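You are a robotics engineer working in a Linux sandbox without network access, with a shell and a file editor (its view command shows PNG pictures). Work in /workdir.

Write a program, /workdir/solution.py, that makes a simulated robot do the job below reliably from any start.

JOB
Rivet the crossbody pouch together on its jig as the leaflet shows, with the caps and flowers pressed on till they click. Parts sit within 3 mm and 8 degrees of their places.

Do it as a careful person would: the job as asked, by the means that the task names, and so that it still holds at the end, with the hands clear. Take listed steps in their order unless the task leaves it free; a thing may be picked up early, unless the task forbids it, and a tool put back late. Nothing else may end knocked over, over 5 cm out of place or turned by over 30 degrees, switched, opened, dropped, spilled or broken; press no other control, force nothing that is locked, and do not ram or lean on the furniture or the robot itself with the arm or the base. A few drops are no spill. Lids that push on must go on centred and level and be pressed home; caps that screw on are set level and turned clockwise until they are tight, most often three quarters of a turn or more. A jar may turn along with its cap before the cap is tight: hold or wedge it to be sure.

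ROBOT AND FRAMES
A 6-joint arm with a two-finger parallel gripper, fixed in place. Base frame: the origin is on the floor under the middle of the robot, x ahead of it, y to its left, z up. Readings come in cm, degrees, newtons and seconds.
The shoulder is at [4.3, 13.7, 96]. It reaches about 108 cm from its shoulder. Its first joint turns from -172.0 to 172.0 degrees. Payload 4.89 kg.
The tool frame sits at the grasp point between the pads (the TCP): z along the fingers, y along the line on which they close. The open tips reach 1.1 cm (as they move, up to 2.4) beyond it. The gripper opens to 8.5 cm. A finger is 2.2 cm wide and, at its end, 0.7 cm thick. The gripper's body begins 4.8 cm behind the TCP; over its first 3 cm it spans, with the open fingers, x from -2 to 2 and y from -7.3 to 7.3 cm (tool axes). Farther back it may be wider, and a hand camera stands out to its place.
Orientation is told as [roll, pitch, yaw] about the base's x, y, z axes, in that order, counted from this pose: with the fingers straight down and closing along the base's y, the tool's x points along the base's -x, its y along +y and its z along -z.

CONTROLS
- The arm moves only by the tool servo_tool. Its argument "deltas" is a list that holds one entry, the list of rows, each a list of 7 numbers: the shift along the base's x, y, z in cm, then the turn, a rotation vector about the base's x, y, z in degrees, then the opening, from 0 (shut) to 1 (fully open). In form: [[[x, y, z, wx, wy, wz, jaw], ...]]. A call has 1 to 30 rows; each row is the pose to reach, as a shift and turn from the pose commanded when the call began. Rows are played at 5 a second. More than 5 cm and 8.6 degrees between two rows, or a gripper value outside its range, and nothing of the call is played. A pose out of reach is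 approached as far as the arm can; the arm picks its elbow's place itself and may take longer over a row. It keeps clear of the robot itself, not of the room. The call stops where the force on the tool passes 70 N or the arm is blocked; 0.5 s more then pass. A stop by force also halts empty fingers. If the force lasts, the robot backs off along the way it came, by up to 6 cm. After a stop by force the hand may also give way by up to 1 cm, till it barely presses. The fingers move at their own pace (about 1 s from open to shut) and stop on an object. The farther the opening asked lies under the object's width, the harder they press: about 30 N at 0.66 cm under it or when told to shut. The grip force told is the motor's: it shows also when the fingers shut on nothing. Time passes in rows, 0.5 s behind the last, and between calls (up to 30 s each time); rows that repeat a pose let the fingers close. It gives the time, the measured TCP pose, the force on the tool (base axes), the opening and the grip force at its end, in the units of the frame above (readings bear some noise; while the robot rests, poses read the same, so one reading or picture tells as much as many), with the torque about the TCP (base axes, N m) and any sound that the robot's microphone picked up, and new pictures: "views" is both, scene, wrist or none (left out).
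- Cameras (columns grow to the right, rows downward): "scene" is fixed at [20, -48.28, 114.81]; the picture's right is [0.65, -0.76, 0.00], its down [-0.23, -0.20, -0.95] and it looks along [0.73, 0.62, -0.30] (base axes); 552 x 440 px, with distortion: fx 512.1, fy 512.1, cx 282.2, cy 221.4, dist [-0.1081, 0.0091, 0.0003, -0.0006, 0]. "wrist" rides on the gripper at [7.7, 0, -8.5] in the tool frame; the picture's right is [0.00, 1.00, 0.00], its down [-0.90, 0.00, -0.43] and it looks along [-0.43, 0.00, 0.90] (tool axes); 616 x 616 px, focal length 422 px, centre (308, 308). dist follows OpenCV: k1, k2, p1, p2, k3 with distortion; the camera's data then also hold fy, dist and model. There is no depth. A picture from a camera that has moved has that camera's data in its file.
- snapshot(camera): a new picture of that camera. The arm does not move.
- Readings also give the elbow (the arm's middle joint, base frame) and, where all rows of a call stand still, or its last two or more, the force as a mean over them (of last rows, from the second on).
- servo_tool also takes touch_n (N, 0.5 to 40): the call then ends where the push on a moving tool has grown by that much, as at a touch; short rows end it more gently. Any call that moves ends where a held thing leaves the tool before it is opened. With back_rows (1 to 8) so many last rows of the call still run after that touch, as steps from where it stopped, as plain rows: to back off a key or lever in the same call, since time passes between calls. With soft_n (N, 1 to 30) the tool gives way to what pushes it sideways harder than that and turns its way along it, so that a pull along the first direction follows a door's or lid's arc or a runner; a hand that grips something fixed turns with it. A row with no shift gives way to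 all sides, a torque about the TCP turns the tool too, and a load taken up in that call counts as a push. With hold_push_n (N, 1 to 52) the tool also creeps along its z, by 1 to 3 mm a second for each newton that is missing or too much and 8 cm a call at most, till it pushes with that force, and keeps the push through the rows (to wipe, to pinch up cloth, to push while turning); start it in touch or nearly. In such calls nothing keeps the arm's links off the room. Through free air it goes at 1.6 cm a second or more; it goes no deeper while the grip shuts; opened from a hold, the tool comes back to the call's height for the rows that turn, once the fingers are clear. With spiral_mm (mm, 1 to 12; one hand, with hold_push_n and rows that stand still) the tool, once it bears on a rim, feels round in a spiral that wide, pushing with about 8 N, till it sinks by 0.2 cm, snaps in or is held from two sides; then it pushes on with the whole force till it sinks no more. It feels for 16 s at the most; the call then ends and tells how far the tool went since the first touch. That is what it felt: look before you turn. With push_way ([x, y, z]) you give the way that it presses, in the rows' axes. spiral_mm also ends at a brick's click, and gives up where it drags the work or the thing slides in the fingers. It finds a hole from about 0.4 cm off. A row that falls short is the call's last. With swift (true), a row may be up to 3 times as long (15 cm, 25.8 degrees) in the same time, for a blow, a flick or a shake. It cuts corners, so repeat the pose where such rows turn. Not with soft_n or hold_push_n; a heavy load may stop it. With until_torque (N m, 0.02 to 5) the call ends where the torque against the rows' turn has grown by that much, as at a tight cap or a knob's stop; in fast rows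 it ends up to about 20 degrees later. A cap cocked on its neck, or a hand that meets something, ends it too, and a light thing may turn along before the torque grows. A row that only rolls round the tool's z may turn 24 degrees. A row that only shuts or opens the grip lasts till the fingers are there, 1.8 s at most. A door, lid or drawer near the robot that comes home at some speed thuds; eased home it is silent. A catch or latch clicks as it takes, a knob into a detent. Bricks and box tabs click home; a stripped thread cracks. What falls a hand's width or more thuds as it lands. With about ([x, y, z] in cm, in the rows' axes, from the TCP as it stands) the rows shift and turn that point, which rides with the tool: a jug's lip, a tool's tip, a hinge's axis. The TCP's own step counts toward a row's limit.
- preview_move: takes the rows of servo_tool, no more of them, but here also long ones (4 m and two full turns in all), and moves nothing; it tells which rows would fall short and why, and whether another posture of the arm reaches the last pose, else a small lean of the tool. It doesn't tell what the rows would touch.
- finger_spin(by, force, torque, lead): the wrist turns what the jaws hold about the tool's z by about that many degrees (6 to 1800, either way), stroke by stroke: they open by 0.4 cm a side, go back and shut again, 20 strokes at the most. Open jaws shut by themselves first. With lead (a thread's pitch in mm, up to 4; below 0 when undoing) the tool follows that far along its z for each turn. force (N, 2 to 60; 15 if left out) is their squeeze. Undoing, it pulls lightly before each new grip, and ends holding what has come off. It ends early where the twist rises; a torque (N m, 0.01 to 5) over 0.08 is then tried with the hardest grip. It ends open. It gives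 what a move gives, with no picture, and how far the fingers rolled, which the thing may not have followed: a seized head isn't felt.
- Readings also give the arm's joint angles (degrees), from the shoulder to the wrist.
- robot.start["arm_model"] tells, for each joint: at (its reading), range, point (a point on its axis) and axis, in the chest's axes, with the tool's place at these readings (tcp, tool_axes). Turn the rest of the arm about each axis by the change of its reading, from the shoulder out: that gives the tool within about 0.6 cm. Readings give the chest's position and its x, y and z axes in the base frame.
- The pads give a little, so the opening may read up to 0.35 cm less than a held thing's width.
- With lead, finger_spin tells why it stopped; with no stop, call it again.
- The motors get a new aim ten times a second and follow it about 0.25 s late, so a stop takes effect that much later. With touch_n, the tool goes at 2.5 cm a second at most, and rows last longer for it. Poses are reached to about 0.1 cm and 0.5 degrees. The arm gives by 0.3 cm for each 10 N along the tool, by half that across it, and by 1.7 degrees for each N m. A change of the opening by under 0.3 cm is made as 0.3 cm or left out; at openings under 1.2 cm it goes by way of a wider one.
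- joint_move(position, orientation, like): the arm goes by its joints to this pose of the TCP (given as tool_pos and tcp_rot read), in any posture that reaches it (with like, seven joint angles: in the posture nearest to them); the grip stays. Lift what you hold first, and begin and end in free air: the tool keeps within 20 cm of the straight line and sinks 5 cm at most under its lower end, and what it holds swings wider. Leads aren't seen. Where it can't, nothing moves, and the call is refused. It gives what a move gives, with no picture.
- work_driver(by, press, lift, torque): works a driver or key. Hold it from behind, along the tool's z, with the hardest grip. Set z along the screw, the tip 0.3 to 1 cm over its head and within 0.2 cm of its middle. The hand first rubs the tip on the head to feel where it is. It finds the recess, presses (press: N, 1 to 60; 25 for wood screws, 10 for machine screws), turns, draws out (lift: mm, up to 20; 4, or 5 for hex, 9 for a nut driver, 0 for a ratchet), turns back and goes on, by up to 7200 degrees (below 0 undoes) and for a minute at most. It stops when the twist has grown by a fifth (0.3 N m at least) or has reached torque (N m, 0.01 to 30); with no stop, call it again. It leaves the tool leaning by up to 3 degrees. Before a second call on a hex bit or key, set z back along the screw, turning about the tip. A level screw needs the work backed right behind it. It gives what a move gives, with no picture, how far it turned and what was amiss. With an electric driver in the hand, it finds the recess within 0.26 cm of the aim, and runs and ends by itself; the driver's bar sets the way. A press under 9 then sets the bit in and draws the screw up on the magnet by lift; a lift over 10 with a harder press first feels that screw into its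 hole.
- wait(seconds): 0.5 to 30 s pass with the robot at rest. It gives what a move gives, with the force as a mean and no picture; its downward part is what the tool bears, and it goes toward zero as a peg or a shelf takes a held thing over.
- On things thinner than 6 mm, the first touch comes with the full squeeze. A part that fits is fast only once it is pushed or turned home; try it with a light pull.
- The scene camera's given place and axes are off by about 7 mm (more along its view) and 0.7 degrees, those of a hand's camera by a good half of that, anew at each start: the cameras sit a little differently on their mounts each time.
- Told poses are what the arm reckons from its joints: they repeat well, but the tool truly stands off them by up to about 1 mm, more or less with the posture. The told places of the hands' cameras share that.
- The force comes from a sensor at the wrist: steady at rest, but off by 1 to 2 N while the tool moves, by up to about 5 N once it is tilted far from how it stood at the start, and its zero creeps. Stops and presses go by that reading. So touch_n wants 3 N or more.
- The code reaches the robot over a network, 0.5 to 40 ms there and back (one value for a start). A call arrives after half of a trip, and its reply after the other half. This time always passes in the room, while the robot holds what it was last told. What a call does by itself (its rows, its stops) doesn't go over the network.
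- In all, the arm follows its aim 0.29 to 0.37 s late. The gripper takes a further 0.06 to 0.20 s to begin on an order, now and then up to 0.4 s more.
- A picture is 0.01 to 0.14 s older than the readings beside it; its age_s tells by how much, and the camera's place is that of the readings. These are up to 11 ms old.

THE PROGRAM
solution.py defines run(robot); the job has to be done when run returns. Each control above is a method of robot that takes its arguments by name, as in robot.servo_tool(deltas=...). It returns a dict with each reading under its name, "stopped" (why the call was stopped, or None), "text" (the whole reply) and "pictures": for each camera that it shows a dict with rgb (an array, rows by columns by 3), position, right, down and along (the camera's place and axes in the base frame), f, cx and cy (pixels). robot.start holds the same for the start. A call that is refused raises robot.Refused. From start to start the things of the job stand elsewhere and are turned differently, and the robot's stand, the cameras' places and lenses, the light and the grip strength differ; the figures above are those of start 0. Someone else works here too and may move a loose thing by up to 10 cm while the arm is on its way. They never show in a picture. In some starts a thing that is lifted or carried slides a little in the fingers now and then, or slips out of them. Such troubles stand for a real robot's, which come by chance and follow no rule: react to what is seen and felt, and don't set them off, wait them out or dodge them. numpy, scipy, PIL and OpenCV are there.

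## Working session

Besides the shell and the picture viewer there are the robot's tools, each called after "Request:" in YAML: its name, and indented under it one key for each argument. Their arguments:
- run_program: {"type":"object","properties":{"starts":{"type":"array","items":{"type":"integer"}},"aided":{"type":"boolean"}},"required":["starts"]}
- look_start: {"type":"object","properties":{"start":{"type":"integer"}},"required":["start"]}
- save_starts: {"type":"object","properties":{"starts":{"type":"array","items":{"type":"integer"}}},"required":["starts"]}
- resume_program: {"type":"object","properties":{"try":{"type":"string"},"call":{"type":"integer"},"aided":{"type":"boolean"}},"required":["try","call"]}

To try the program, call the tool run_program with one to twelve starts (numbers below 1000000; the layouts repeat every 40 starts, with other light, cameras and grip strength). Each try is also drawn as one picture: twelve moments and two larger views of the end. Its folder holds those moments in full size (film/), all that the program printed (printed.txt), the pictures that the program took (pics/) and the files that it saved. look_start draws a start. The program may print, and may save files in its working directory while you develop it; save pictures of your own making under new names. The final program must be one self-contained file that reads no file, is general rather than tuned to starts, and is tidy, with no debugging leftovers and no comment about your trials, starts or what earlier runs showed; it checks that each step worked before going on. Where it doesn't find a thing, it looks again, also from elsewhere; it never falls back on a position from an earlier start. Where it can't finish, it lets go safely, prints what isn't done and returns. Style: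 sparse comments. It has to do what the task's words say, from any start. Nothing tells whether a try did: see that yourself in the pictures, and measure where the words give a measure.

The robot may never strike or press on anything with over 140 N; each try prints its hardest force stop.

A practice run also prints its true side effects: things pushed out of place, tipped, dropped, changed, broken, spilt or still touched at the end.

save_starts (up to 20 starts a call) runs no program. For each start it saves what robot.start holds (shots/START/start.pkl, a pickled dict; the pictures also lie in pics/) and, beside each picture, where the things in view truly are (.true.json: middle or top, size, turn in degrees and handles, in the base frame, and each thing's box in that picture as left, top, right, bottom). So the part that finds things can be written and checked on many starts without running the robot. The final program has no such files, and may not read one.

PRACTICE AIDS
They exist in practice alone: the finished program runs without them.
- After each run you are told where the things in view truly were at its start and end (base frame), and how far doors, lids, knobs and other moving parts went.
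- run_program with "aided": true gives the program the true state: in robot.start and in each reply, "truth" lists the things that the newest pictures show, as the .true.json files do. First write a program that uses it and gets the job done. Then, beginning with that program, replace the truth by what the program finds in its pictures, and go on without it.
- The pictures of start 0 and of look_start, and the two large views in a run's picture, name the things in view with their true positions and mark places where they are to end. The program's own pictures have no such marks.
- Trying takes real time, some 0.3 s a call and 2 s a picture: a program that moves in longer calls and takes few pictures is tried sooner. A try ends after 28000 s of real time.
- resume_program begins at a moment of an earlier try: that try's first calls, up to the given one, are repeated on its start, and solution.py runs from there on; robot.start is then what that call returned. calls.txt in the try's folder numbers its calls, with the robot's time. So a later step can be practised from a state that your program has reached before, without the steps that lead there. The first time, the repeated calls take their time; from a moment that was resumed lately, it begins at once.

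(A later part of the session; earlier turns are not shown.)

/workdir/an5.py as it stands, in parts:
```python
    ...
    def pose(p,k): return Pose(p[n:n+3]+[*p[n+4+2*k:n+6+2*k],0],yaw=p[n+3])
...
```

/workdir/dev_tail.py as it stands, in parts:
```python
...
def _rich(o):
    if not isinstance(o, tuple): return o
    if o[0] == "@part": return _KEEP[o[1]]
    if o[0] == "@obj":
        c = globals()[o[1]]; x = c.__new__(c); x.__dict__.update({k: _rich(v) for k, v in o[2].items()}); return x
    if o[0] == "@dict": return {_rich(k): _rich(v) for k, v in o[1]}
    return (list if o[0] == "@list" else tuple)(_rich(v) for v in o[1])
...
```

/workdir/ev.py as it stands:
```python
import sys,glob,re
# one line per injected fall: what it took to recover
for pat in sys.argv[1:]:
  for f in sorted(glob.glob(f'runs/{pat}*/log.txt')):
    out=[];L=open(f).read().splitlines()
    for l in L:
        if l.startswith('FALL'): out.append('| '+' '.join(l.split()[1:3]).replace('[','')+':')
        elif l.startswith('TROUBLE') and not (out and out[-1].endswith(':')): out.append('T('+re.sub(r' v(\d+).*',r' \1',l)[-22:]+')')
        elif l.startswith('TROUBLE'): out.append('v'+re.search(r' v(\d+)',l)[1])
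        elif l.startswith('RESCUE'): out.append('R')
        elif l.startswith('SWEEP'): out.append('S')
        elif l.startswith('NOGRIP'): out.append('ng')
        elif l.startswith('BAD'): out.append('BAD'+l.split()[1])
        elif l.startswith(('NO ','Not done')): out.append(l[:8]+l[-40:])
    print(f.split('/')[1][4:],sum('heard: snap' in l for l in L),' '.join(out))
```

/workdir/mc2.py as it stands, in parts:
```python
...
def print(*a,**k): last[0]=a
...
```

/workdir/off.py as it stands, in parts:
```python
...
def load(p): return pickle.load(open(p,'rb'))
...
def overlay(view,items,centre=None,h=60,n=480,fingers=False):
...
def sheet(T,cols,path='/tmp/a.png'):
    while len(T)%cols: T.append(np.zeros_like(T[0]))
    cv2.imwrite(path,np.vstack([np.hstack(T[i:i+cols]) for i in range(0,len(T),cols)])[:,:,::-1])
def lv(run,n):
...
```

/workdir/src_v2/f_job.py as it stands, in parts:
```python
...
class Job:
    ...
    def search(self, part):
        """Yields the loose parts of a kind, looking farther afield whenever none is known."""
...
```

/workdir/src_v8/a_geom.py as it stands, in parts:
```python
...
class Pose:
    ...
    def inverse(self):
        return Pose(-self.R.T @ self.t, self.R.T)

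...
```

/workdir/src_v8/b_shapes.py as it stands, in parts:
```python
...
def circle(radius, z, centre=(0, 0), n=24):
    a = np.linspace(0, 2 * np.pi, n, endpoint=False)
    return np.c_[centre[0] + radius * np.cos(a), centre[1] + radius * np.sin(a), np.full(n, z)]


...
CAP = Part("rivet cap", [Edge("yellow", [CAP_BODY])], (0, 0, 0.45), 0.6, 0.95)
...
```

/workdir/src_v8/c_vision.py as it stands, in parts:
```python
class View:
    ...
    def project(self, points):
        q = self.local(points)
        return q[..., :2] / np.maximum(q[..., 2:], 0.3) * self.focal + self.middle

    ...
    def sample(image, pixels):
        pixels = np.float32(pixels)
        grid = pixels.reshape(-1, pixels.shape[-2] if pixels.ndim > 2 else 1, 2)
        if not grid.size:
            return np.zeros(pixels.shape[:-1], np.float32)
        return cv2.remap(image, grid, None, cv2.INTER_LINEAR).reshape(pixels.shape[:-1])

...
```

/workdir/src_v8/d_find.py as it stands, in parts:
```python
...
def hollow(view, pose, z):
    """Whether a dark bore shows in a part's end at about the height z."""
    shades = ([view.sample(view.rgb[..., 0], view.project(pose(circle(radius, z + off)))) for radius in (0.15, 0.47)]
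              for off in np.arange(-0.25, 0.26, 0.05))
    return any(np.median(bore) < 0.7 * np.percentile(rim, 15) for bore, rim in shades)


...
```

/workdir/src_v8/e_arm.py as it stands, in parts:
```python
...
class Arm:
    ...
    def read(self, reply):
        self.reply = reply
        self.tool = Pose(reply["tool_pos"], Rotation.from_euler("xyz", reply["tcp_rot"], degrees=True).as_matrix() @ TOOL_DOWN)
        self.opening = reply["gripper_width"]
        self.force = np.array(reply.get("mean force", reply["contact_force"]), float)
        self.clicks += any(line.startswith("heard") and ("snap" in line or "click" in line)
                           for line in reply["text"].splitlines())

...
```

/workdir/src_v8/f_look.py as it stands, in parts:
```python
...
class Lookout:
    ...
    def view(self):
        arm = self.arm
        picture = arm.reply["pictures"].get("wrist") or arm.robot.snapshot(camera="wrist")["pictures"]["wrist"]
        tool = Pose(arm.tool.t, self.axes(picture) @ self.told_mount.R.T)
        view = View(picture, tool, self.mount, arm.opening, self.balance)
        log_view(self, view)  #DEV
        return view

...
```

Request:
run_program:
  starts: [135,136,137,138,139,140,141,142]

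```text
start 135: the program ran to its end; ended at 1315 s after 536 calls; force stops 0; side effects: none; picture: runs/041_start135/film.png
truly, at the start (base frame, cm): rivet post middle [77.9, 0.1, 76.3], turned -88.0 degrees; rivet post middle [78.0, -4.1, 76.3], turned -88.0 degrees; rivet post middle [78.1, -8.3, 76.3], turned -88.0 degrees; rivet post middle [82.1, 0.2, 76.3], turned -88.0 degrees; rivet post middle [82.2, -4.0, 76.3], turned -88.0 degrees; rivet post middle [82.3, -8.2, 76.3], turned -88.0 degrees; back panel middle [87.7, 53.4, 76.2], turned -92.0 degrees; tall pocket middle [86.8, 39.4, 76.2], turned -92.0 degrees; short pocket middle [90.1, -18.9, 76.2], turned -88.0 degrees; strap tab middle [79.4, -15.3, 76.0], turned -88.0 degrees; strap tab middle [79.6, -22.3, 76.0], turned -88.0 degrees; rivet cap middle [86.3, 0.3, 76.0], turned -88.0 degrees; rivet cap middle [86.4, -3.9, 76.0], turned -88.0 degrees; rivet cap middle [86.5, -8.1, 76.0], turned -88.0 degrees; rivet cap middle [90.5, 0.4, 76.0], turned -88.0 degrees; rivet cap middle [90.6, -3.8, 76.0], turned -88.0 degrees
truly, at the end (base frame, cm): back panel middle [93.9, 16.4, 77.1], turned -90.0 degrees; tall pocket middle [92.0, 16.5, 77.3], turned -90.0 degrees; short pocket middle [90.0, 16.5, 77.6], turned -90.0 degrees; strap tab middle [98.8, 23.1, 77.5], turned 89.0 degrees; strap tab middle [98.8, 9.9, 77.5], turned -91.0 degrees; rivet cap middle [85.3, 20.9, 77.7], turned -58.0 degrees; rivet cap middle [98.8, 12.1, 77.7], turned -68.0 degrees; rivet cap middle [94.8, 12.1, 77.7], turned -86.0 degrees; rivet cap middle [85.3, 12.1, 77.7], turned 157.0 degrees; rivet cap middle [98.8, 20.9, 77.7], turned 35.0 degrees; rivet cap middle [94.8, 20.9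, 77.7], turned -80.0 degrees; felt flower middle [88.1, 18.1, 77.8], turned -149.0 degrees; felt flower middle [89.9, 14.6, 77.8], turned -148.0 degrees; rivet jig middle [94.0, 16.5, 76.1], turned -90.0 degrees; crossbody pouch leaflet middle [118.5, 16.5, 88.3], turned -90.0 degrees; rivet tray middle [86.0, -11.5, 75.6], turned -88.0 degrees
Done: the pouch is riveted together.

start 136: the program ran to its end; ended at 917 s after 362 calls; force stops 0; side effects: none; picture: runs/041_start136/film.png
truly, at the start (base frame, cm): rivet post middle [74.9, -0.9, 76.3], turned -91.0 degrees; rivet post middle [74.8, -5.1, 76.3], turned -91.0 degrees; rivet post middle [74.7, -9.3, 76.3], turned -91.0 degrees; rivet post middle [79.1, -0.9, 76.3], turned -91.0 degrees; rivet post middle [79.0, -5.1, 76.3], turned -91.0 degrees; rivet post middle [78.9, -9.3, 76.3], turned -91.0 degrees; back panel middle [82.2, 50.9, 76.2], turned -91.0 degrees; tall pocket middle [81.6, 36.9, 76.2], turned -91.0 degrees; short pocket middle [86.3, -20.4, 76.2], turned -91.0 degrees; strap tab middle [75.7, -16.3, 76.0], turned -91.0 degrees; strap tab middle [75.5, -23.3, 76.0], turned -91.0 degrees; rivet cap middle [83.3, -1.0, 76.0], turned -91.0 degrees; rivet cap middle [83.2, -5.2, 76.0], turned -91.0 degrees; rivet cap middle [83.1, -9.4, 76.0], turned -91.0 degrees; rivet cap middle [87.5, -1.1, 76.0], turned -91.0 degrees; rivet cap middle [87.4, -5.3, 76.0], turned -91.0 degrees
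truly, at the end (base frame, cm): back panel middle [89.0, 16.5, 77.1], turned -90.0 degrees; tall pocket middle [87.1, 16.5, 77.3], turned -90.0 degrees; short pocket middle [85.1, 16.5, 77.6], turned -90.0 degrees; strap tab middle [93.8, 23.0, 77.5], turned 90.0 degrees; strap tab middle [93.8, 9.9, 77.5], turned -91.0 degrees; rivet cap middle [93.8, 12.1, 77.7], turned -23.0 degrees; rivet cap middle [89.8, 12.0, 77.7], turned -91.0 degrees; rivet cap middle [80.4, 20.9, 77.7], turned -91.0 degrees; rivet cap middle [93.8, 20.8, 77.7], turned 157.0 degrees; rivet cap middle [89.8, 20.9, 77.7], turned -115.0 degrees; rivet cap middle [80.3, 12.1, 77.7], turned -91.0 degrees; felt flower middle [91.2, -1.8, 76.3], turned -85.0 degrees; felt flower middle [90.5, -3.7, 76.4], turned -91.0 degrees; rivet tray middle [82.5, -12.8, 75.6], turned -91.0 degrees; rivet jig middle [89.0, 16.5, 76.1], turned -90.0 degrees; pressing board middle [108.5, -19.5, 75.6], turned -90.0 degrees
Not done: yellow flower, pink flower (no yellow flower could be found).

start 137: the program ran to its end; ended at 930 s after 387 calls; force stops 0; side effects: none; picture: runs/041_start137/film.png
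truly, at the start (base frame, cm): rivet post middle [70.2, 4.3, 76.3], turned -90.0 degrees; rivet post middle [70.2, 0.1, 76.3], turned -90.0 degrees; rivet post middle [70.2, -4.1, 76.3], turned -90.0 degrees; rivet post middle [74.4, 4.3, 76.3], turned -90.0 degrees; rivet post middle [74.4, 0.1, 76.3], turned -90.0 degrees; rivet post middle [74.4, -4.1, 76.3], turned -90.0 degrees; back panel middle [78.0, 56.5, 76.2], turned -89.0 degrees; tall pocket middle [77.7, 42.4, 76.2], turned -89.0 degrees; short pocket middle [81.9, -15.0, 76.2], turned -90.0 degrees; strap tab middle [71.2, -11.1, 76.0], turned -90.0 degrees; strap tab middle [71.2, -18.1, 76.0], turned -90.0 degrees; rivet cap middle [78.6, 4.3, 76.0], turned -90.0 degrees; rivet cap middle [78.6, 0.1, 76.0], turned -90.0 degrees; rivet cap middle [78.6, -4.1, 76.0], turned -90.0 degrees; rivet cap middle [82.8, 4.3, 76.0], turned -90.0 degrees; rivet cap middle [82.8, 0.1, 76.0], turned -90.0 degrees
truly, at the end (base frame, cm): back panel middle [84.0, 21.4, 77.1], turned -90.0 degrees; tall pocket middle [82.1, 21.4, 77.3], turned -90.0 degrees; short pocket middle [80.1, 21.4, 77.6], turned -90.0 degrees; strap tab middle [88.8, 28.0, 77.5], turned 90.0 degrees; strap tab middle [88.8, 15.0, 77.5], turned -92.0 degrees; rivet cap middle [88.8, 17.0, 77.7], turned -64.0 degrees; rivet cap middle [84.8, 17.0, 77.7], turned -66.0 degrees; rivet cap middle [75.3, 25.8, 77.7], turned -86.0 degrees; rivet cap middle [88.8, 25.8, 77.7], turned 116.0 degrees; rivet cap middle [84.8, 25.8, 77.7], turned -88.0 degrees; rivet cap middle [75.3, 17.0, 77.7], turned -80.0 degrees; felt flower middle [81.1, 21.2, 78.3], turned -127.0 degrees; felt flower middle [80.0, 19.5, 77.8], turned -89.0 degrees;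 rivet tray middle [78.0, -7.5, 75.6], turned -90.0 degrees; rivet jig middle [84.0, 21.5, 76.1], turned -90.0 degrees; pressing board middle [103.5, -14.5, 75.6], turned -90.0 degrees
Not done: pink flower (no pink flower could be found).

start 138: the program ran to its end; ended at 1079 s after 451 calls; force stops 0; side effects: none; picture: runs/041_start138/film.png
truly, at the start (base frame, cm): rivet post middle [78.0, -0.4, 76.3], turned -90.0 degrees; rivet post middle [78.0, -4.6, 76.3], turned -90.0 degrees; rivet post middle [78.0, -8.8, 76.3], turned -90.0 degrees; rivet post middle [82.2, -0.4, 76.3], turned -90.0 degrees; rivet post middle [82.2, -8.8, 76.3], turned -90.0 degrees; back panel middle [86.7, 53.8, 76.2], turned -92.0 degrees; tall pocket middle [85.9, 39.9, 76.2], turned -92.0 degrees; short pocket middle [89.6, -19.8, 76.2], turned -90.0 degrees; strap tab middle [79.0, -15.8, 76.0], turned -90.0 degrees; strap tab middle [78.9, -22.8, 76.0], turned -90.0 degrees; rivet cap middle [86.4, -0.5, 76.0], turned -90.0 degrees; rivet cap middle [86.4, -4.7, 76.0], turned -90.0 degrees; rivet cap middle [86.4, -8.9, 76.0], turned -90.0 degrees; rivet cap middle [90.6, -0.5, 76.0], turned -90.0 degrees; rivet cap middle [90.6, -4.7, 76.0], turned -90.0 degrees; rivet cap middle [90.6, -8.9, 76.0], turned -90.0 degrees
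truly, at the end (base frame, cm): back panel middle [94.0, 16.5, 77.1], turned -90.0 degrees; tall pocket middle [92.0, 16.5, 77.3], turned -90.0 degrees; short pocket middle [90.0, 16.5, 77.6], turned -90.0 degrees; strap tab middle [98.8, 23.1, 77.5], turned 90.0 degrees; strap tab middle [98.8, 9.9, 77.5], turned -90.0 degrees; rivet cap middle [98.8, 20.9, 77.7], turned -22.0 degrees; rivet cap middle [94.8, 12.1, 77.7], turned -92.0 degrees; rivet cap middle [85.3, 20.9, 77.7], turned -88.0 degrees; rivet cap middle [98.8, 12.1, 77.7], turned -113.0 degrees; rivet cap middle [94.8, 20.9, 77.7], turned -90.0 degrees; rivet cap middle [85.3, 12.1, 77.7], turned -93.0 degrees; felt flower middle [88.1, 18.1, 77.8], turned -33.0 degrees; felt flower middle [89.9, 14.6, 77.8], turned 150.0 degrees; rivet jig middle [94.0, 16.5, 76.1], turned -90.0 degrees; crossbody pouch leaflet middle [118.5, 16.5, 88.3], turned -90.0 degrees; rivet tray middle [85.7, -12.3, 75.6], turned -90.0 degrees
Done: the pouch is riveted together.

start 139: the program ran to its end; ended at 917 s after 381 calls; force stops 0; side effects: none; picture: runs/041_start139/film.png
truly, at the start (base frame, cm): rivet post middle [68.5, 3.5, 76.3], turned -86.0 degrees; rivet post middle [68.8, -0.7, 76.3], turned -86.0 degrees; rivet post middle [69.1, -4.8, 76.3], turned -86.0 degrees; rivet post middle [72.7, 3.8, 76.3], turned -86.0 degrees; rivet post middle [73.0, -0.4, 76.3], turned -86.0 degrees; rivet post middle [73.3, -4.5, 76.3], turned -86.0 degrees; back panel middle [76.8, 59.1, 76.2], turned -93.0 degrees; tall pocket middle [75.8, 45.1, 76.2], turned -93.0 degrees; short pocket middle [81.6, -14.9, 76.2], turned -86.0 degrees; strap tab middle [70.7, -11.8, 76.0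], turned -86.0 degrees; strap tab middle [71.2, -18.8, 76.0], turned -86.0 degrees; rivet cap middle [76.9, 4.1, 76.0], turned -86.0 degrees; rivet cap middle [77.2, 0.0, 76.0], turned -86.0 degrees; rivet cap middle [77.5, -4.2, 76.0], turned -86.0 degrees; rivet cap middle [81.1, 4.4, 76.0], turned -86.0 degrees; rivet cap middle [81.4, 0.3, 76.0], turned -86.0 degrees
truly, at the end (base frame, cm): back panel middle [84.0, 21.4, 77.1], turned -90.0 degrees; tall pocket middle [82.1, 21.5, 77.3], turned -90.0 degrees; short pocket middle [80.1, 21.5, 77.6], turned -90.0 degrees; strap tab middle [88.8, 28.1, 77.5], turned 90.0 degrees; strap tab middle [88.8, 14.9, 77.5], turned -91.0 degrees; rivet cap middle [88.8, 25.9, 77.7], turned 34.0 degrees; rivet cap middle [88.8, 17.1, 77.7], turned -85.0 degrees; rivet cap middle [84.8, 25.8, 77.7], turned -85.0 degrees; rivet cap middle [84.8, 17.1, 77.7], turned -111.0 degrees; rivet cap middle [75.3, 25.9, 77.7], turned -66.0 degrees; rivet cap middle [75.3, 17.1, 77.7], turned -65.0 degrees; felt flower middle [78.2, 23.1, 77.8], turned -90.0 degrees; felt flower middle [80.0, 19.6, 77.8], turned -90.0 degrees; rivet jig middle [84.0, 21.5, 76.1], turned -90.0 degrees; crossbody pouch leaflet middle [108.5, 21.5, 88.3], turned -90.0 degrees; rivet tray middle [77.2, -7.7, 75.6], turned -86.0 degrees
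Done: the pouch is riveted together.

start 140: the program ran to its end; ended at 913 s after 365 calls; force stops 0; side effects: none; picture: runs/041_start140/film.png
truly, at the start (base frame, cm): rivet post middle [78.7, 4.8, 76.3], turned -89.0 degrees; rivet post middle [78.8, 0.6, 76.3], turned -89.0 degrees; rivet post middle [78.8, -3.6, 76.3], turned -89.0 degrees; rivet post middle [82.9, 4.8, 76.3], turned -89.0 degrees; rivet post middle [83.0, 0.6, 76.3], turned -89.0 degrees; rivet post middle [83.0, -3.6, 76.3], turned -89.0 degrees; back panel middle [86.4, 59.5, 76.2], turned -86.0 degrees; tall pocket middle [87.0, 45.5, 76.2], turned -86.0 degrees; short pocket middle [90.7, -14.4, 76.2], turned -89.0 degrees; strap tab middle [79.9, -10.6, 76.0], turned -89.0 degrees; strap tab middle [80.0, -17.6, 76.0], turned -89.0 degrees; rivet cap middle [87.1, 4.9, 76.0], turned -89.0 degrees; rivet cap middle [87.2, 0.7, 76.0], turned -89.0 degrees; rivet cap middle [87.2, -3.5, 76.0], turned -89.0 degrees; rivet cap middle [91.3, 4.9, 76.0], turned -89.0 degrees; rivet cap middle [91.4, 0.7, 76.0], turned -89.0 degrees
truly, at the end (base frame, cm): back panel middle [94.1, 21.5, 77.1], turned -90.0 degrees; tall pocket middle [92.1, 21.5, 77.3], turned -90.0 degrees; short pocket middle [90.1, 21.5, 77.6], turned -90.0 degrees; strap tab middle [98.7, 28.1, 77.5], turned 91.0 degrees; strap tab middle [98.8, 15.0, 77.5], turned -91.0 degrees; rivet cap middle [98.8, 17.1, 77.7], turned -22.0 degrees; felt flower middle [95.0, 3.8, 76.1], turned -90.0 degrees; felt flower middle [95.1, 6.2, 76.3], turned -88.0 degrees; rivet jig middle [94.0, 21.5, 76.1], turned -90.0 degrees; rivet tray middle [86.7, -6.9, 75.6], turned -89.0 degrees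; crossbody pouch leaflet middle [118.5, 21.5, 88.3], turned -90.0 degrees; pressing board middle [113.5, -14.5, 75.6], turned -90.0 degrees; dotted cotton piece middle [116.1, -16.5, 76.3], its own corners [[107.9, -7.2, 76.2], [107.7, -24.6, 76.6], [123.2, -25.3, 76.3], [123.5, -7.9, 76.2]], 100% lying open; test scrap middle [134.9, 9.7, 75.2], its own corners [[129.7, 14.5, 75.0], [129.2, 6.6, 75.0], [140.0, 5.0, 75.2], [140.5, 12.9, 75.0]], 100% lying open
Not done: yellow flower, pink flower (a yellow flower lies where the fingers cannot take it).

start 141: the program ran to its end; ended at 1125 s after 450 calls; force stops 0; side effects: none; picture: runs/041_start141/film.png
truly, at the start (base frame, cm): rivet post middle [80.6, -4.8, 76.3], turned -91.0 degrees; rivet post middle [80.5, -9.0, 76.3], turned -91.0 degrees; rivet post middle [80.4, -13.2, 76.3], turned -91.0 degrees; rivet post middle [84.8, -4.9, 76.3], turned -91.0 degrees; rivet post middle [84.7, -9.1, 76.3], turned -91.0 degrees; rivet post middle [84.6, -13.3, 76.3], turned -91.0 degrees; back panel middle [87.3, 46.8, 76.2], turned -88.0 degrees; tall pocket middle [87.5, 32.8, 76.2], turned -88.0 degrees; short pocket middle [91.9, -24.3, 76.2], turned -91.0 degrees; strap tab middle [81.3, -20.2, 76.0], turned -91.0 degrees; strap tab middle [81.2, -27.2, 76.0], turned -91.0 degrees; rivet cap middle [89.0, -5.0, 76.0], turned -91.0 degrees; rivet cap middle [88.9, -9.2, 76.0], turned -91.0 degrees; rivet cap middle [88.8, -13.4, 76.0], turned -91.0 degrees; rivet cap middle [93.2, -5.0, 76.0], turned -91.0 degrees; rivet cap middle [93.1, -9.2, 76.0], turned -91.0 degrees
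truly, at the end (base frame, cm): back panel middle [94.1, 11.4, 77.1], turned -90.0 degrees; tall pocket middle [92.1, 11.5, 77.3], turned -90.0 degrees; short pocket middle [90.2, 11.4, 77.6], turned -90.0 degrees; strap tab middle [98.8, 18.1, 77.5], turned 90.0 degrees; strap tab middle [98.8, 4.9, 77.5], turned -91.0 degrees; rivet cap middle [98.8, 7.1, 77.7], turned -157.0 degrees; rivet cap middle [94.8, 7.1, 77.7], turned -91.0 degrees; rivet cap middle [85.4, 15.9, 77.7], turned -128.0 degrees; rivet cap middle [98.8, 15.9, 77.7], turned -158.0 degrees; rivet cap middle [94.8, 15.9, 77.7], turned -92.0 degrees; rivet cap middle [85.3, 7.1, 77.7], turned -89.0 degrees; felt flower middle [88.3, 13.0, 77.8], turned -150.0 degrees; felt flower middle [90.1, 9.5, 77.8], turned -90.0 degrees; rivet jig middle [94.0, 11.5, 76.1], turned -90.0 degrees; crossbody pouch leaflet middle [118.5, 11.5, 88.3], turned -90.0 degrees; rivet tray middle [88.2, -16.7, 75.6], turned -91.0 degrees
Done: the pouch is riveted together.

start 142: the program ran to its end; ended at 1233 s after 504 calls; force stops 0; side effects: none; picture: runs/041_start142/film.png
truly, at the start (base frame, cm): rivet post middle [83.1, 5.0, 76.3], turned -92.0 degrees; rivet post middle [83.0, 0.8, 76.3], turned -92.0 degrees; rivet post middle [82.8, -3.3, 76.3], turned -92.0 degrees; back panel middle [88.0, 57.5, 76.2], turned -90.0 degrees; tall pocket middle [87.6, 43.5, 76.2], turned -90.0 degrees; short pocket middle [90.0, -14.5, 76.2], turned -92.0 degrees; strap tab middle [79.4, -10.3, 76.0], turned -92.0 degrees; strap tab middle [79.2, -17.3, 76.0], turned -92.0 degrees; rivet cap middle [87.2, 0.7, 76.0], turned -92.0 degrees; rivet cap middle [87.0, -3.5, 76.0], turned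 -92.0 degrees; rivet cap middle [91.4, 0.6, 76.0], turned -92.0 degrees; rivet cap middle [91.2, -3.6, 76.0], turned -92.0 degrees; felt flower middle [95.2, 3.9, 76.1], turned -92.0 degrees; felt flower middle [95.0, -2.1, 76.1], turned -92.0 degrees
truly, at the end (base frame, cm): back panel middle [94.0, 21.5, 77.1], turned -90.0 degrees; tall pocket middle [92.1, 21.5, 77.3], turned -90.0 degrees; short pocket middle [90.1, 21.5, 77.6], turned -90.0 degrees; strap tab middle [98.8, 28.0, 77.5], turned 90.0 degrees; strap tab middle [98.8, 14.9, 77.5], turned -91.0 degrees; rivet cap middle [98.8, 17.1, 77.7], turned -113.0 degrees; rivet cap middle [94.8, 17.1, 77.7], turned -22.0 degrees; rivet cap middle [85.3, 25.9, 77.7], turned -67.0 degrees; rivet cap middle [98.8, 25.8, 77.7], turned 167.0 degrees; rivet cap middle [94.8, 25.9, 77.7], turned -92.0 degrees; rivet cap middle [85.3, 17.1, 77.7], turned 158.0 degrees; felt flower middle [88.2, 23.1, 77.8], turned -31.0 degrees; felt flower middle [90.0, 19.6, 77.8], turned -89.0 degrees; rivet jig middle [94.0, 21.5, 76.1], turned -90.0 degrees; crossbody pouch leaflet middle [118.5, 21.5, 88.3], turned -90.0 degrees; panel tray middle [88.0, 50.5, 75.6], turned -90.0 degrees
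truly, parts that move: sewing pedal turns from 0 (shut) to 11 (open) degrees: -0 at the start, -0 to -0 on the way, -0 at the end
Done: the pouch is riveted together.
```

```bash
cd /workdir && python ev.py 041 | cut -c1-330; cat > tl.sh <<'E'
#!/bin/bash
# tl.sh RUN_start PATTERN N : condensed log from the last line matching PATTERN
f=runs/$1/log.txt; L=$(grep -n "$2" $f | tail -1 | cut -d: -f1)
sed -n "$L,\$p" $f | grep -E "^(FALL|TROUBLE|RESCUE|EXAM|NOGRIP|SWEEP|note|BAD)" | sed 's/rivet //g; s/array//; s/  */ /g' | sed -E "s/([0-9]\.[0-9])[0-9]+/\1/g; s/\('back panel', [-0-9., ]*\),? ?//g" | cut -c1-150 | head -$3
E
chmod +x tl.sh; for s in 136 137 140; do echo "== $s"; ./tl.sh 041_start$s "^FALL" 12; done
```

```text
start135 8 | post 6: v24 | short pocket: v44 | left tab: v60 | right tab: v75 R | cap 1: v91 | cap 2: v100 | cap 5: v115 | cap 6: v123 R R R R R R R R R | yellow flower: v176 | pink flower: v184 R
start136 6 | post 5: v21 | back panel: v36 R | short pocket: v56 | left tab: v69 | right tab: v78 R | cap 2: v96 | cap 3: v105 | yellow flower: v118 R T( the yellow flower 123) R T( the yellow flower 131) Not donelower (no yellow flower could be found).
start137 7 | post 1: v9 R | tall pocket: v44 | short pocket: v54 | left tab: v67 T(rt left the fingers 73) | right tab: v82 | cap 1: v93 | cap 2: v102 | cap 5: v115 | cap 6: v123 | pink flower: v133 R T(ed the pink flower 137) Not done flower (no pink flower could be found).
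start138 8 | post 4: v18 R R | back panel: v46 | tall pocket: v58 | short pocket: v71 | left tab: v87 | right tab: v96 R | cap 1: v112 | cap 5: v128 | yellow flower: v140 R | pink flower: v161 R
start139 8 | post 4: v18 | tall pocket: v40 | short pocket: v53 | left tab: v63 | cap 1: v85 T(rt left the fingers 91) | cap 4: v103 | cap 5: v110 R R | yellow flower: v130 | pink flower: v139
start140 6 | post 1: v9 T(is not where it was 15) | post 5: v33 T(rt left the fingers 42) | tall pocket: v57 | short pocket: v70 | left tab: v83 | right tab: v101 | cap 1: v112 | yellow flower: v134 ng ng ng Not done lies where the fingers cannot take it).
start141 8 | post 1: v9 R R R | post 2: v36 | post 3: v45 | back panel: v65 | short pocket: v84 | right tab: v97 | cap 5: v116 | cap 6: v123 | yellow flower: v131 R T( the yellow flower 139) R T( the yellow flower 147) R T( the yellow flower 152) R | pink flower: v167
start142 8 | post 5: v21 | tall pocket: v40 | left tab: v57 | right tab: v66 | cap 2: v79 | cap 4: v90 R R | cap 5: v108 T(lid in the fingers 115) | cap 6: v123 R R R R R R R | pink flower: v169 R T(ed the pink flower 175) R
== 136
FALL yellow flower [ 9.6 -17.8 5.0] 0.0
TROUBLE yellow flower the part left the fingers v118 [ 9.2 -13.3 5.0] 1.6
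note v119 [] odd [('post', 14.1, -18.1)]
note v120 [] odd [('yellow flower', 11.1, -19.4)]
EXAMINED v123 yellow flower [ 11.1 -19.3 -0.3] [('yellow flower', ([ 10.4, -18.8, 0.2]), 17, -3, 2.1)]
RESCUE yellow flower (2.1, 0.9, 0.0) 0.0 0 18.0 0 to [ -4.3 -20.1 1.8]
TROUBLE yellow flower the fingers missed the yellow flower v123 [ 9.6 -18.9 2.9] 3.8
note v124 [] odd [('yellow flower', 10.6, -19.6)]
note v125 [] odd [('pink flower', 11.3, -18.0), ('yellow flower', 10.3, -19.9)]
EXAMINED v128 yellow flower [ 10.3 -19.8 -0.3] [('yellow flower', ([ 10.1, -19.5, -0.2]), 39, -9, 2.4)]
EXAMINED v131 pink flower [ 11.2 -17.9 -0.3] [('pink flower', ([ 10.9, -18.2, -0.6 ]), 23, 60, 2.3)]
RESCUE yellow flower (2.1, 0.9, 0.0) 0.0 60 28 0 to [ -3.1 -20.9 1.8]
== 137
FALL pink flower [ 3.3 -0.1 5.0] 0.0
TROUBLE pink flower the part left the fingers v133 [2.2 1.6 4.7] 1.6
note v134 [] odd [('pink flower', 6.7, -0.6)]
EXAMINED v137 pink flower [ 6.7 -0.6 1.1] [('pink flower', ([ 5.8, -0.6, 1.6]), 31, 35, 2.4)]
RESCUE pink flower (2.1, 0.9, 0.0) 0.0 -60 18.0 0 to [ -2.2 -20.8 1.8]
TROUBLE pink flower the fingers missed the pink flower v137 [ 5.3 -0.0 4.4] 3.8
note v138 [] odd [('pink flower', 6.2, -0.3)]
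EXAMINED v141 pink flower [ 6.1 -0.2 1.1] []
note v142 [] odd []
note v143 [] odd [('pink flower', 6.2, -0.3)]
EXAMINED v146 pink flower [ 6.1 -0.2 1.1] []
note v147 [] odd [('post', 13.0, 12.1)]
== 140
FALL yellow flower [ 9.0 -13.7 5.0] 0.0
TROUBLE yellow flower the part left the fingers v134 [ 8.9 -8.9 5.0] 1.6
note v135 [('rca', 9.4, -14.5)] odd []
note v136 [('pfl', 9.7, -17.7), ('yfl', 10.0, -15.4)] odd []
EXAMINED v139 yellow flower [ 10. -15.3 -0.1] [('yellow flower', ([ 9.7, -15.5 , -0.6]), 16, 1, 2.1)]
EXAMINED v142 pink flower [ 9.6 -17.7 -0.1] [('pink flower', ([ 9.6, -17.7, -0.8]), 0, 0, 2.7)]
NOGRIP yellow flower [ 9.7 -15.3 0.0] 15.9
note v143 [('rca', 9.4, -14.5)] odd []
note v144 [('yfl', 10.0, -15.4)] odd []
EXAMINED v147 yellow flower [ 9.9 -15.4 -0.1] [('yellow flower', ([ 9.7, -15.5 , -0.6]), 16, 1, 2.1)]
NOGRIP yellow flower [ 9.7 -15.3 0.0] 16.1
note v148 [('rca', 9.4, -14.5)] odd []
```

```bash
cd /workdir && rm -f /tmp/a.png && cat > t2.py <<'E'
exec(open('off.py').read())
T=[]
for s,ns,p in ((136,(121,126,132,135),(10.5,-18.8,0)),(137,(135,139,140,141),(6,-0.4,1.5)),(140,(137,138,139,145),(9.7,-15.8,0))):
    for n in ns:
        v=lv(f'041_start{s}',n); T.append(overlay(v,[],v.job.jig(p),110,270))
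sheet(T,4)
E
python t2.py; ./tl.sh 041_start136 "^FALL" 30 | tail -18; grep -h "^grip.*flower" runs/041_start13[67]/log.txt runs/041_start14[12]/log.txt | cut -c1-100
```

```text
RESCUE yellow flower (2.1, 0.9, 0.0) 0.0 60 28 0 to [ -3.1 -20.9 1.8]
TROUBLE yellow flower the fingers missed the yellow flower v131 [ 9.2 -20.8 2.3 ] 3.8
note v132 [('rca', 11.3, -20.6)] odd [('post', 10.3, -20.8)]
note v133 [] odd [('post', 10.2, -20.6)]
EXAMINED v136 post [ 10.2 -20.6 -0.3] []
note v137 [('rca', 11.3, -20.6)] odd [('post', 10.3, -20.8)]
note v138 [] odd []
note v139 [] odd [('yellow flower', 13.0, 12.1), ('post', 10.3, -20.6), ('post', 13.0, 12.1)]
EXAMINED v142 yellow flower [13.0 12.1 -0.8] []
note v143 [] odd [('post', 10.3, -20.6)]
note v144 [] odd []
note v145 [('rca', 9.6, -20.2)] odd [('post', 10.2, -20.8)]
note v146 [] odd []
note v147 [('rca', 12.2, -20.8)] odd []
note v148 [] odd []
note v149 [] odd []
note v150 [] odd []
note v151 [('rca', 11.3, -20.6)] odd [('post', 10.3, -20.8)]
grip yellow flower 2.11 17.2 [-0.01  0.01 -0.03] [0.02 0.97 0.58] 70.4
grip yellow flower 1.8 5.7 [ 0.06 -0.   -0.  ] [0.04 0.39 0.45] 72.2
grip yellow flower 1.76 4.9 [-0.02  0.    0.08] [0.3  1.17 0.67] 70.9
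grip yellow flower 2.08 21.0 [ 0.02 -0.02  0.08] [-1.03 -0.01  2.21] 82.1
grip pink flower 2.08 20.9 [-0.02  0.07  0.02] [-0.87 -0.46  1.44] 82.0
grip pink flower 1.68 2.2 [-0.05 -0.01  0.17] [-2.36 -1.32  4.99] 82.3
grip yellow flower 2.17 16.0 [-0.    0.03  0.12] [0.82 0.31 2.49] 53.9
grip yellow flower 1.81 3.6 [ 0.01 -0.04  0.13] [0.57 0.85 3.17] 60.3
grip yellow flower 1.81 4.5 [-0.02  0.03  0.  ] [ 0.25 -0.05 -0.86] 46.4
grip yellow flower 1.81 3.8 [-0.   -0.    0.09] [0.73 1.37 1.37] 71.1
grip yellow flower 2.13 16.0 [-0.02 -0.01  0.  ] [0.98 0.53 0.87] 77.9
grip yellow flower 2.17 15.7 [0.04 0.05 0.  ] [0.57 0.7  0.61] 89.7
grip pink flower 2.13 15.7 [-0.04 -0.01 -0.01] [0.67 0.77 1.16] 56.8
grip pink flower 2.17 15.0 [ 0.03  0.02 -0.  ] [ 0.04 -0.54 -1.64] 65.9
grip yellow flower 2.09 21.1 [-0.02  0.    0.09] [-1.03  0.09  2.1 ] 61.3
grip pink flower 2.04 21.3 [-0.03  0.02  0.  ] [-1.33  0.04  1.01] 60.8
grip pink flower 1.72 7.6 [ 0.03 -0.06  0.15] [-0.14 -0.42  1.97] 32.3
grip pink flower 2.09 20.7 [0.01 0.04 0.04] [-1.41 -0.18  2.15] 47.7
grip pink flower 2.04 22.6 [0.01 0.04 0.03] [-1.52  0.36  0.64] 91.0
```

View /tmp/a.png

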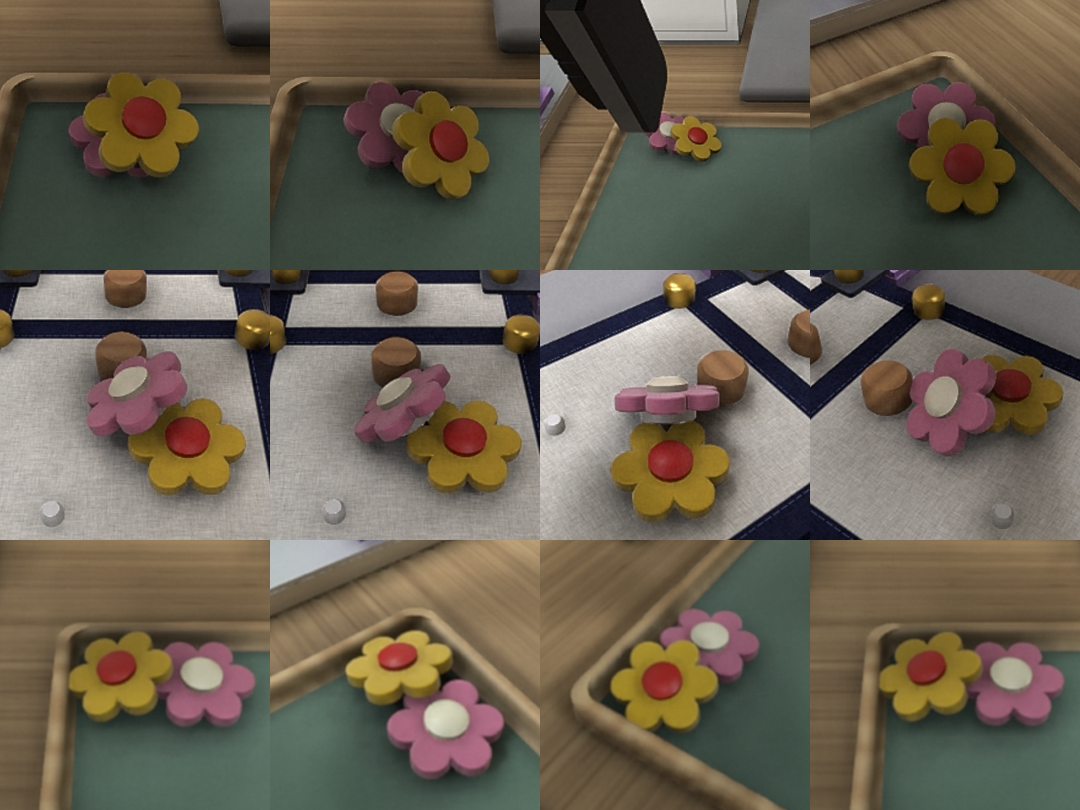

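```bash
cd /workdir && for s in 135 142; do ./tl.sh 041_start$s "^FALL cap 6" 70 | grep -v ^note | sed -E 's/^EXAMINED (v[0-9]+) [a-z ]+\[[^]]*\]/ \1/' | sed '/FALL [yp]/,$d' | cut -c1-90; done
```

```text
FALL cap 6 [ 5.1 -12.2 5.0] 0.0
TROUBLE cap 6 the part left the fingers v123 [ 5.1 -10.6 4.9] 0.0
 v128 [('cap', ([ 4.0, -11.8 , -0.4]), 180, 0, 2.4)]
RESCUE cap (1.2, 0.7, np.float64(0.1)) 0.0 15 1 0 to [ -5.0 -20.2 1.6]
 v133 [('cap', ([ -5.3, -20.0, 0.0]), 180, 0, 2.5)]
RESCUE cap (1.1, 0.0, 0.0) 0.0 180 -52 97 to [ -8.1 -21.6 1.6]
 v138 [('cap', ([ -4.9, -21.6, 0.0]), 180, 0, 2.4)]
RESCUE cap (1.1, 0.0, 0.0) 0.0 180 -52 97 to [ -8.0 -23.2 1.6]
 v143 [('cap', ([ -5.0, -23.1, 0.0]), 180, 0, 2.5)]
RESCUE cap (1.1, 0.0, 0.0) 0.0 180 -52 97 to [ -8.0 -24.8 1.6]
 v148 [('cap', ([ -5.6, -24.8, -0.3]), 90, -174, 2.5)]
RESCUE cap (1.1, 0.0, 0.0) 0.0 180 -52 90.0 to [ -7.8 -26.4 1.7]
 v153 [('cap', ([ -6.0, -26.3, 0.0]), 180, 0, 2.5)]
RESCUE cap (1.1, 0.0, 0.0) 0.0 180 -52 97 to [ -7.9 -28.1 1.6]
 v158 [('cap', ([ -5.4, -27.9, -0.3]), 90, 66, 2.5)]
RESCUE cap (1.1, 0.0, 0.0) 0.0 180 -52 89.9 to [ -7.7 -29.7 1.7]
 v163 [('cap', ([ -5.9, -29.6 , 0.0]), 180, 0, 2.5)]
RESCUE cap (1.1, 0.0, 0.0) 0.0 180 -52 97 to [ -7.8 -31.2 1.6]
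 v168 [('cap', ([ -3.1, -30.9, -0.3]), 90, -33, 2.4)]
RESCUE cap (1.1, 0.0, 0.0) 0.0 180 -52 89.9 to [ -7.6 -32.8 1.7]
 v173 [('cap', ([ -5.7, -32.7, -0.9]), 0, 0, 2.7)]
FALL cap 6 [ 5.8 -18.2 5.0] 0.0
TROUBLE cap 6 the part left the fingers v123 [ 5.8 -13.6 5.1] 0.0
 v128 [('cap', ([ 4.8, -21.4, 0.0]), 180, 0, 2.4)]
RESCUE cap (1.1, 0.0, 0.0) 0.0 180 -52 97 to [ -7.5 -22.2 1.6]
 v133 [('cap', ([ -5.8 , -22.2, -0.3]), 90, 147, 2.5)]
RESCUE cap (1.0, 0.3, 0.0) 0.0 -90 18.0 0 to [ -4.7 -22.2 1.8]
 v138 [('cap', ([ -4.4, -22.7, -0.3]), 90, -66, 2.6)]
RESCUE cap (1.1, 0.0, 0.0) 0.0 180 -52 89.9 to [ -7.4 -23.9 1.7]
 v143 [('cap', ([ -7.5, -23.8, 0.0]), 180, 0, 2.4)]
RESCUE cap (1.1, 0.0, 0.0) 0.0 180 -52 97 to [ -7.6 -25.4 1.6]
 v148 [('cap', ([ -4.4, -25.5, 0.0]), 180, 0, 2.4)]
RESCUE cap (1.1, 0.0, 0.0) 0.0 180 -52 97 to [ -7.6 -27.0 1.6]
 v153 [('cap', ([ -6.0, -27.1 , -0.3]), 90, 52, 2.5)]
RESCUE cap (1.2, 0.3, 0.0) 0.0 -180 18.0 0 to [ -5.0 -27.6 1.8]
 v158 [('cap', ([ -4.6, -28.3, -0.3]), 90, -77, 2.6)]
RESCUE cap (1.1, 0.0, 0.0) 0.0 180 -52 89.9 to [ -7.6 -29.4 1.7]
 v163 [('cap', ([ -5.7, -29.6, -0.8]), 0, 0, 2.6)]
```

```bash
cd /workdir && rm -f /tmp/a.png && cat > t2.py <<'E'
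exec(open('off.py').read())
import re
T=[]
for d,ns in (('041_start135',(148,158,168)),('041_start142',(133,138,153,158)),('040_start163',None)):
    L=open(f'runs/{d}/log.txt').read().split('\n')
    for i,l in enumerate(L):
        m=re.match(r"EXAMINED v(\d+) .*'rivet cap', array\(\[(.*?)\]\), (\d+), (-?\d+)",l)
        if m and int(m[3])==90 and (int(m[1]) in ns if ns else len(T)<24):
            n=int(m[1]); c=int(re.search(r'call (\d+)',[x for x in L[i:] if x.startswith('== step')][0])[1]); loose=_rich(load(f'runs/{d}/state{c:03d}.pkl')['state'])['loose']
            f=[f for f in loose if f.part is CAP and f.pose.slant>50][0]
            for k in (n-2,n-1,n):
                v=lv(d,k); c=f.pose.inverse()(v.camera.t); fac=c[2]/np.linalg.norm(c)
                im=overlay(v,[],f.place,28,170); q=(v.project(f.place)-v.project(f.pose([0,0,1.5])))*170/56+85
                cv2.line(im,(85,85),tuple(int(x) for x in q),(255,0,0),1); cv2.putText(im,f'{n} {fac:.2f} {hollow(v,f.pose,0.85 if fac>0 else 0.05)}',(2,14),0,0.45,(255,255,255),1); T.append(im)
sheet(T,6)
E
python t2.py
```

```text
(no output)
```

View /tmp/a.png

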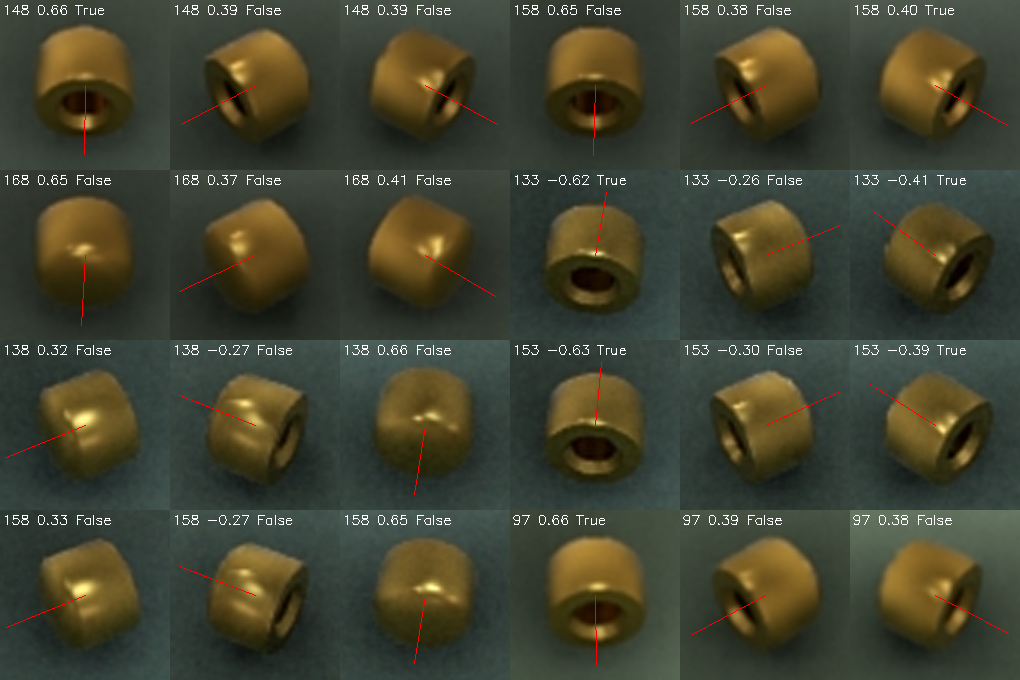

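```bash
cd /workdir && cat > t3.py <<'E'
exec(open('off.py').read())
import re
def ratio(view,pose,z0,ch,pc):
    return round(float(min(np.median(h)/np.percentile(r,pc) for h,r in ([view.sample(view.rgb[..., ch], view.project(pose(circle(radius, z0+o)))) for radius in (0.15, 0.47)] for o in np.arange(-0.25,0.26,0.05)))),2)
R=[]
for d in sorted(glob.glob('runs/04[01]*')+glob.glob('runs/039*')+glob.glob('runs/031_start50')):
    L=open(f'{d}/log.txt').read().split('\n')
    for i,l in enumerate(L):
        m=re.match(r"EXAMINED v(\d+) .*\('(rivet cap|pink flower|yellow flower)', array\(\[(.*?)\]\), (\d+), (-?\d+)",l)
        if m:
            n=int(m[1])
            try: c=int(re.search(r'call (\d+)',[x for x in L[i:] if x.startswith('== step')][0])[1]); st=_rich(load(f'{d}/state{c:03d}.pkl')['state'])
            except: continue
            p=st['jig'](np.array(m[3].split(','),float))
            for f in [f for f in st['loose'] if np.linalg.norm(f.pose.t-p)<0.05]:
              for k in (n-2,n-1,n):
                v=lv(d[5:],k); c=f.pose.inverse()(v.camera.t); fac=c[2]/np.linalg.norm(c); z=f.part.height-0.1 if fac>0 else 0.05
                if abs(fac)>0.45: R.append((f.part is CAP,round(f.pose.slant),fac>0,ratio(v,f.pose,z,0,15),ratio(v,f.pose,z,1,15),ratio(v,f.pose,z,1,35),d[5:],k))
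for cap in (True,False):
  for j,name in ((3,'red15'),(4,'green15'),(5,'green35')):
    print(cap,name,np.histogram([r[j] for r in R if r[0]==cap],np.arange(0,1.31,0.1))[0])
print([r[1:] for r in R if 0.5<r[4]<0.8])
E
python t3.py | sed 's/np.True_/T/g; s/np.False_/F/g'
```

```text
True red15 [ 0  0 11 22 20 13 19  6  3 52 59 64 29]
True green15 [ 0 14 34 18 15 11  0  0 20 61 53 48 26]
True green35 [ 0 18 34 17 16  7  0  3 54 76 56 30  9]
False red15 [ 0  0  1  3  2  0  0  0  0  1 71 16  6]
False green15 [ 0  0  5  1  0  0  0  0  3  9 52 23  6]
False green35 [ 0  0  5  1  0  0  1  3 15 13 56  4  3]
[(180, F, 0.68, 0.51, 0.48, '039_start163', 80), (180, F, 0.74, 0.57, 0.54, '039_start163', 86), (90, F, 0.55, 0.52, 0.32, '039_start163', 128), (129, F, 0.65, 0.51, 0.41, '039_start169', 100), (180, F, 0.72, 0.54, 0.51, '040_start209', 93), (180, F, 0.69, 0.53, 0.51, '040_start209', 127), (180, F, 0.76, 0.51, 0.51, '041_start135', 133), (180, F, 0.78, 0.57, 0.56, '041_start135', 143), (180, F, 0.73, 0.51, 0.51, '041_start135', 153), (180, F, 0.82, 0.56, 0.56, '041_start135', 163)]
```

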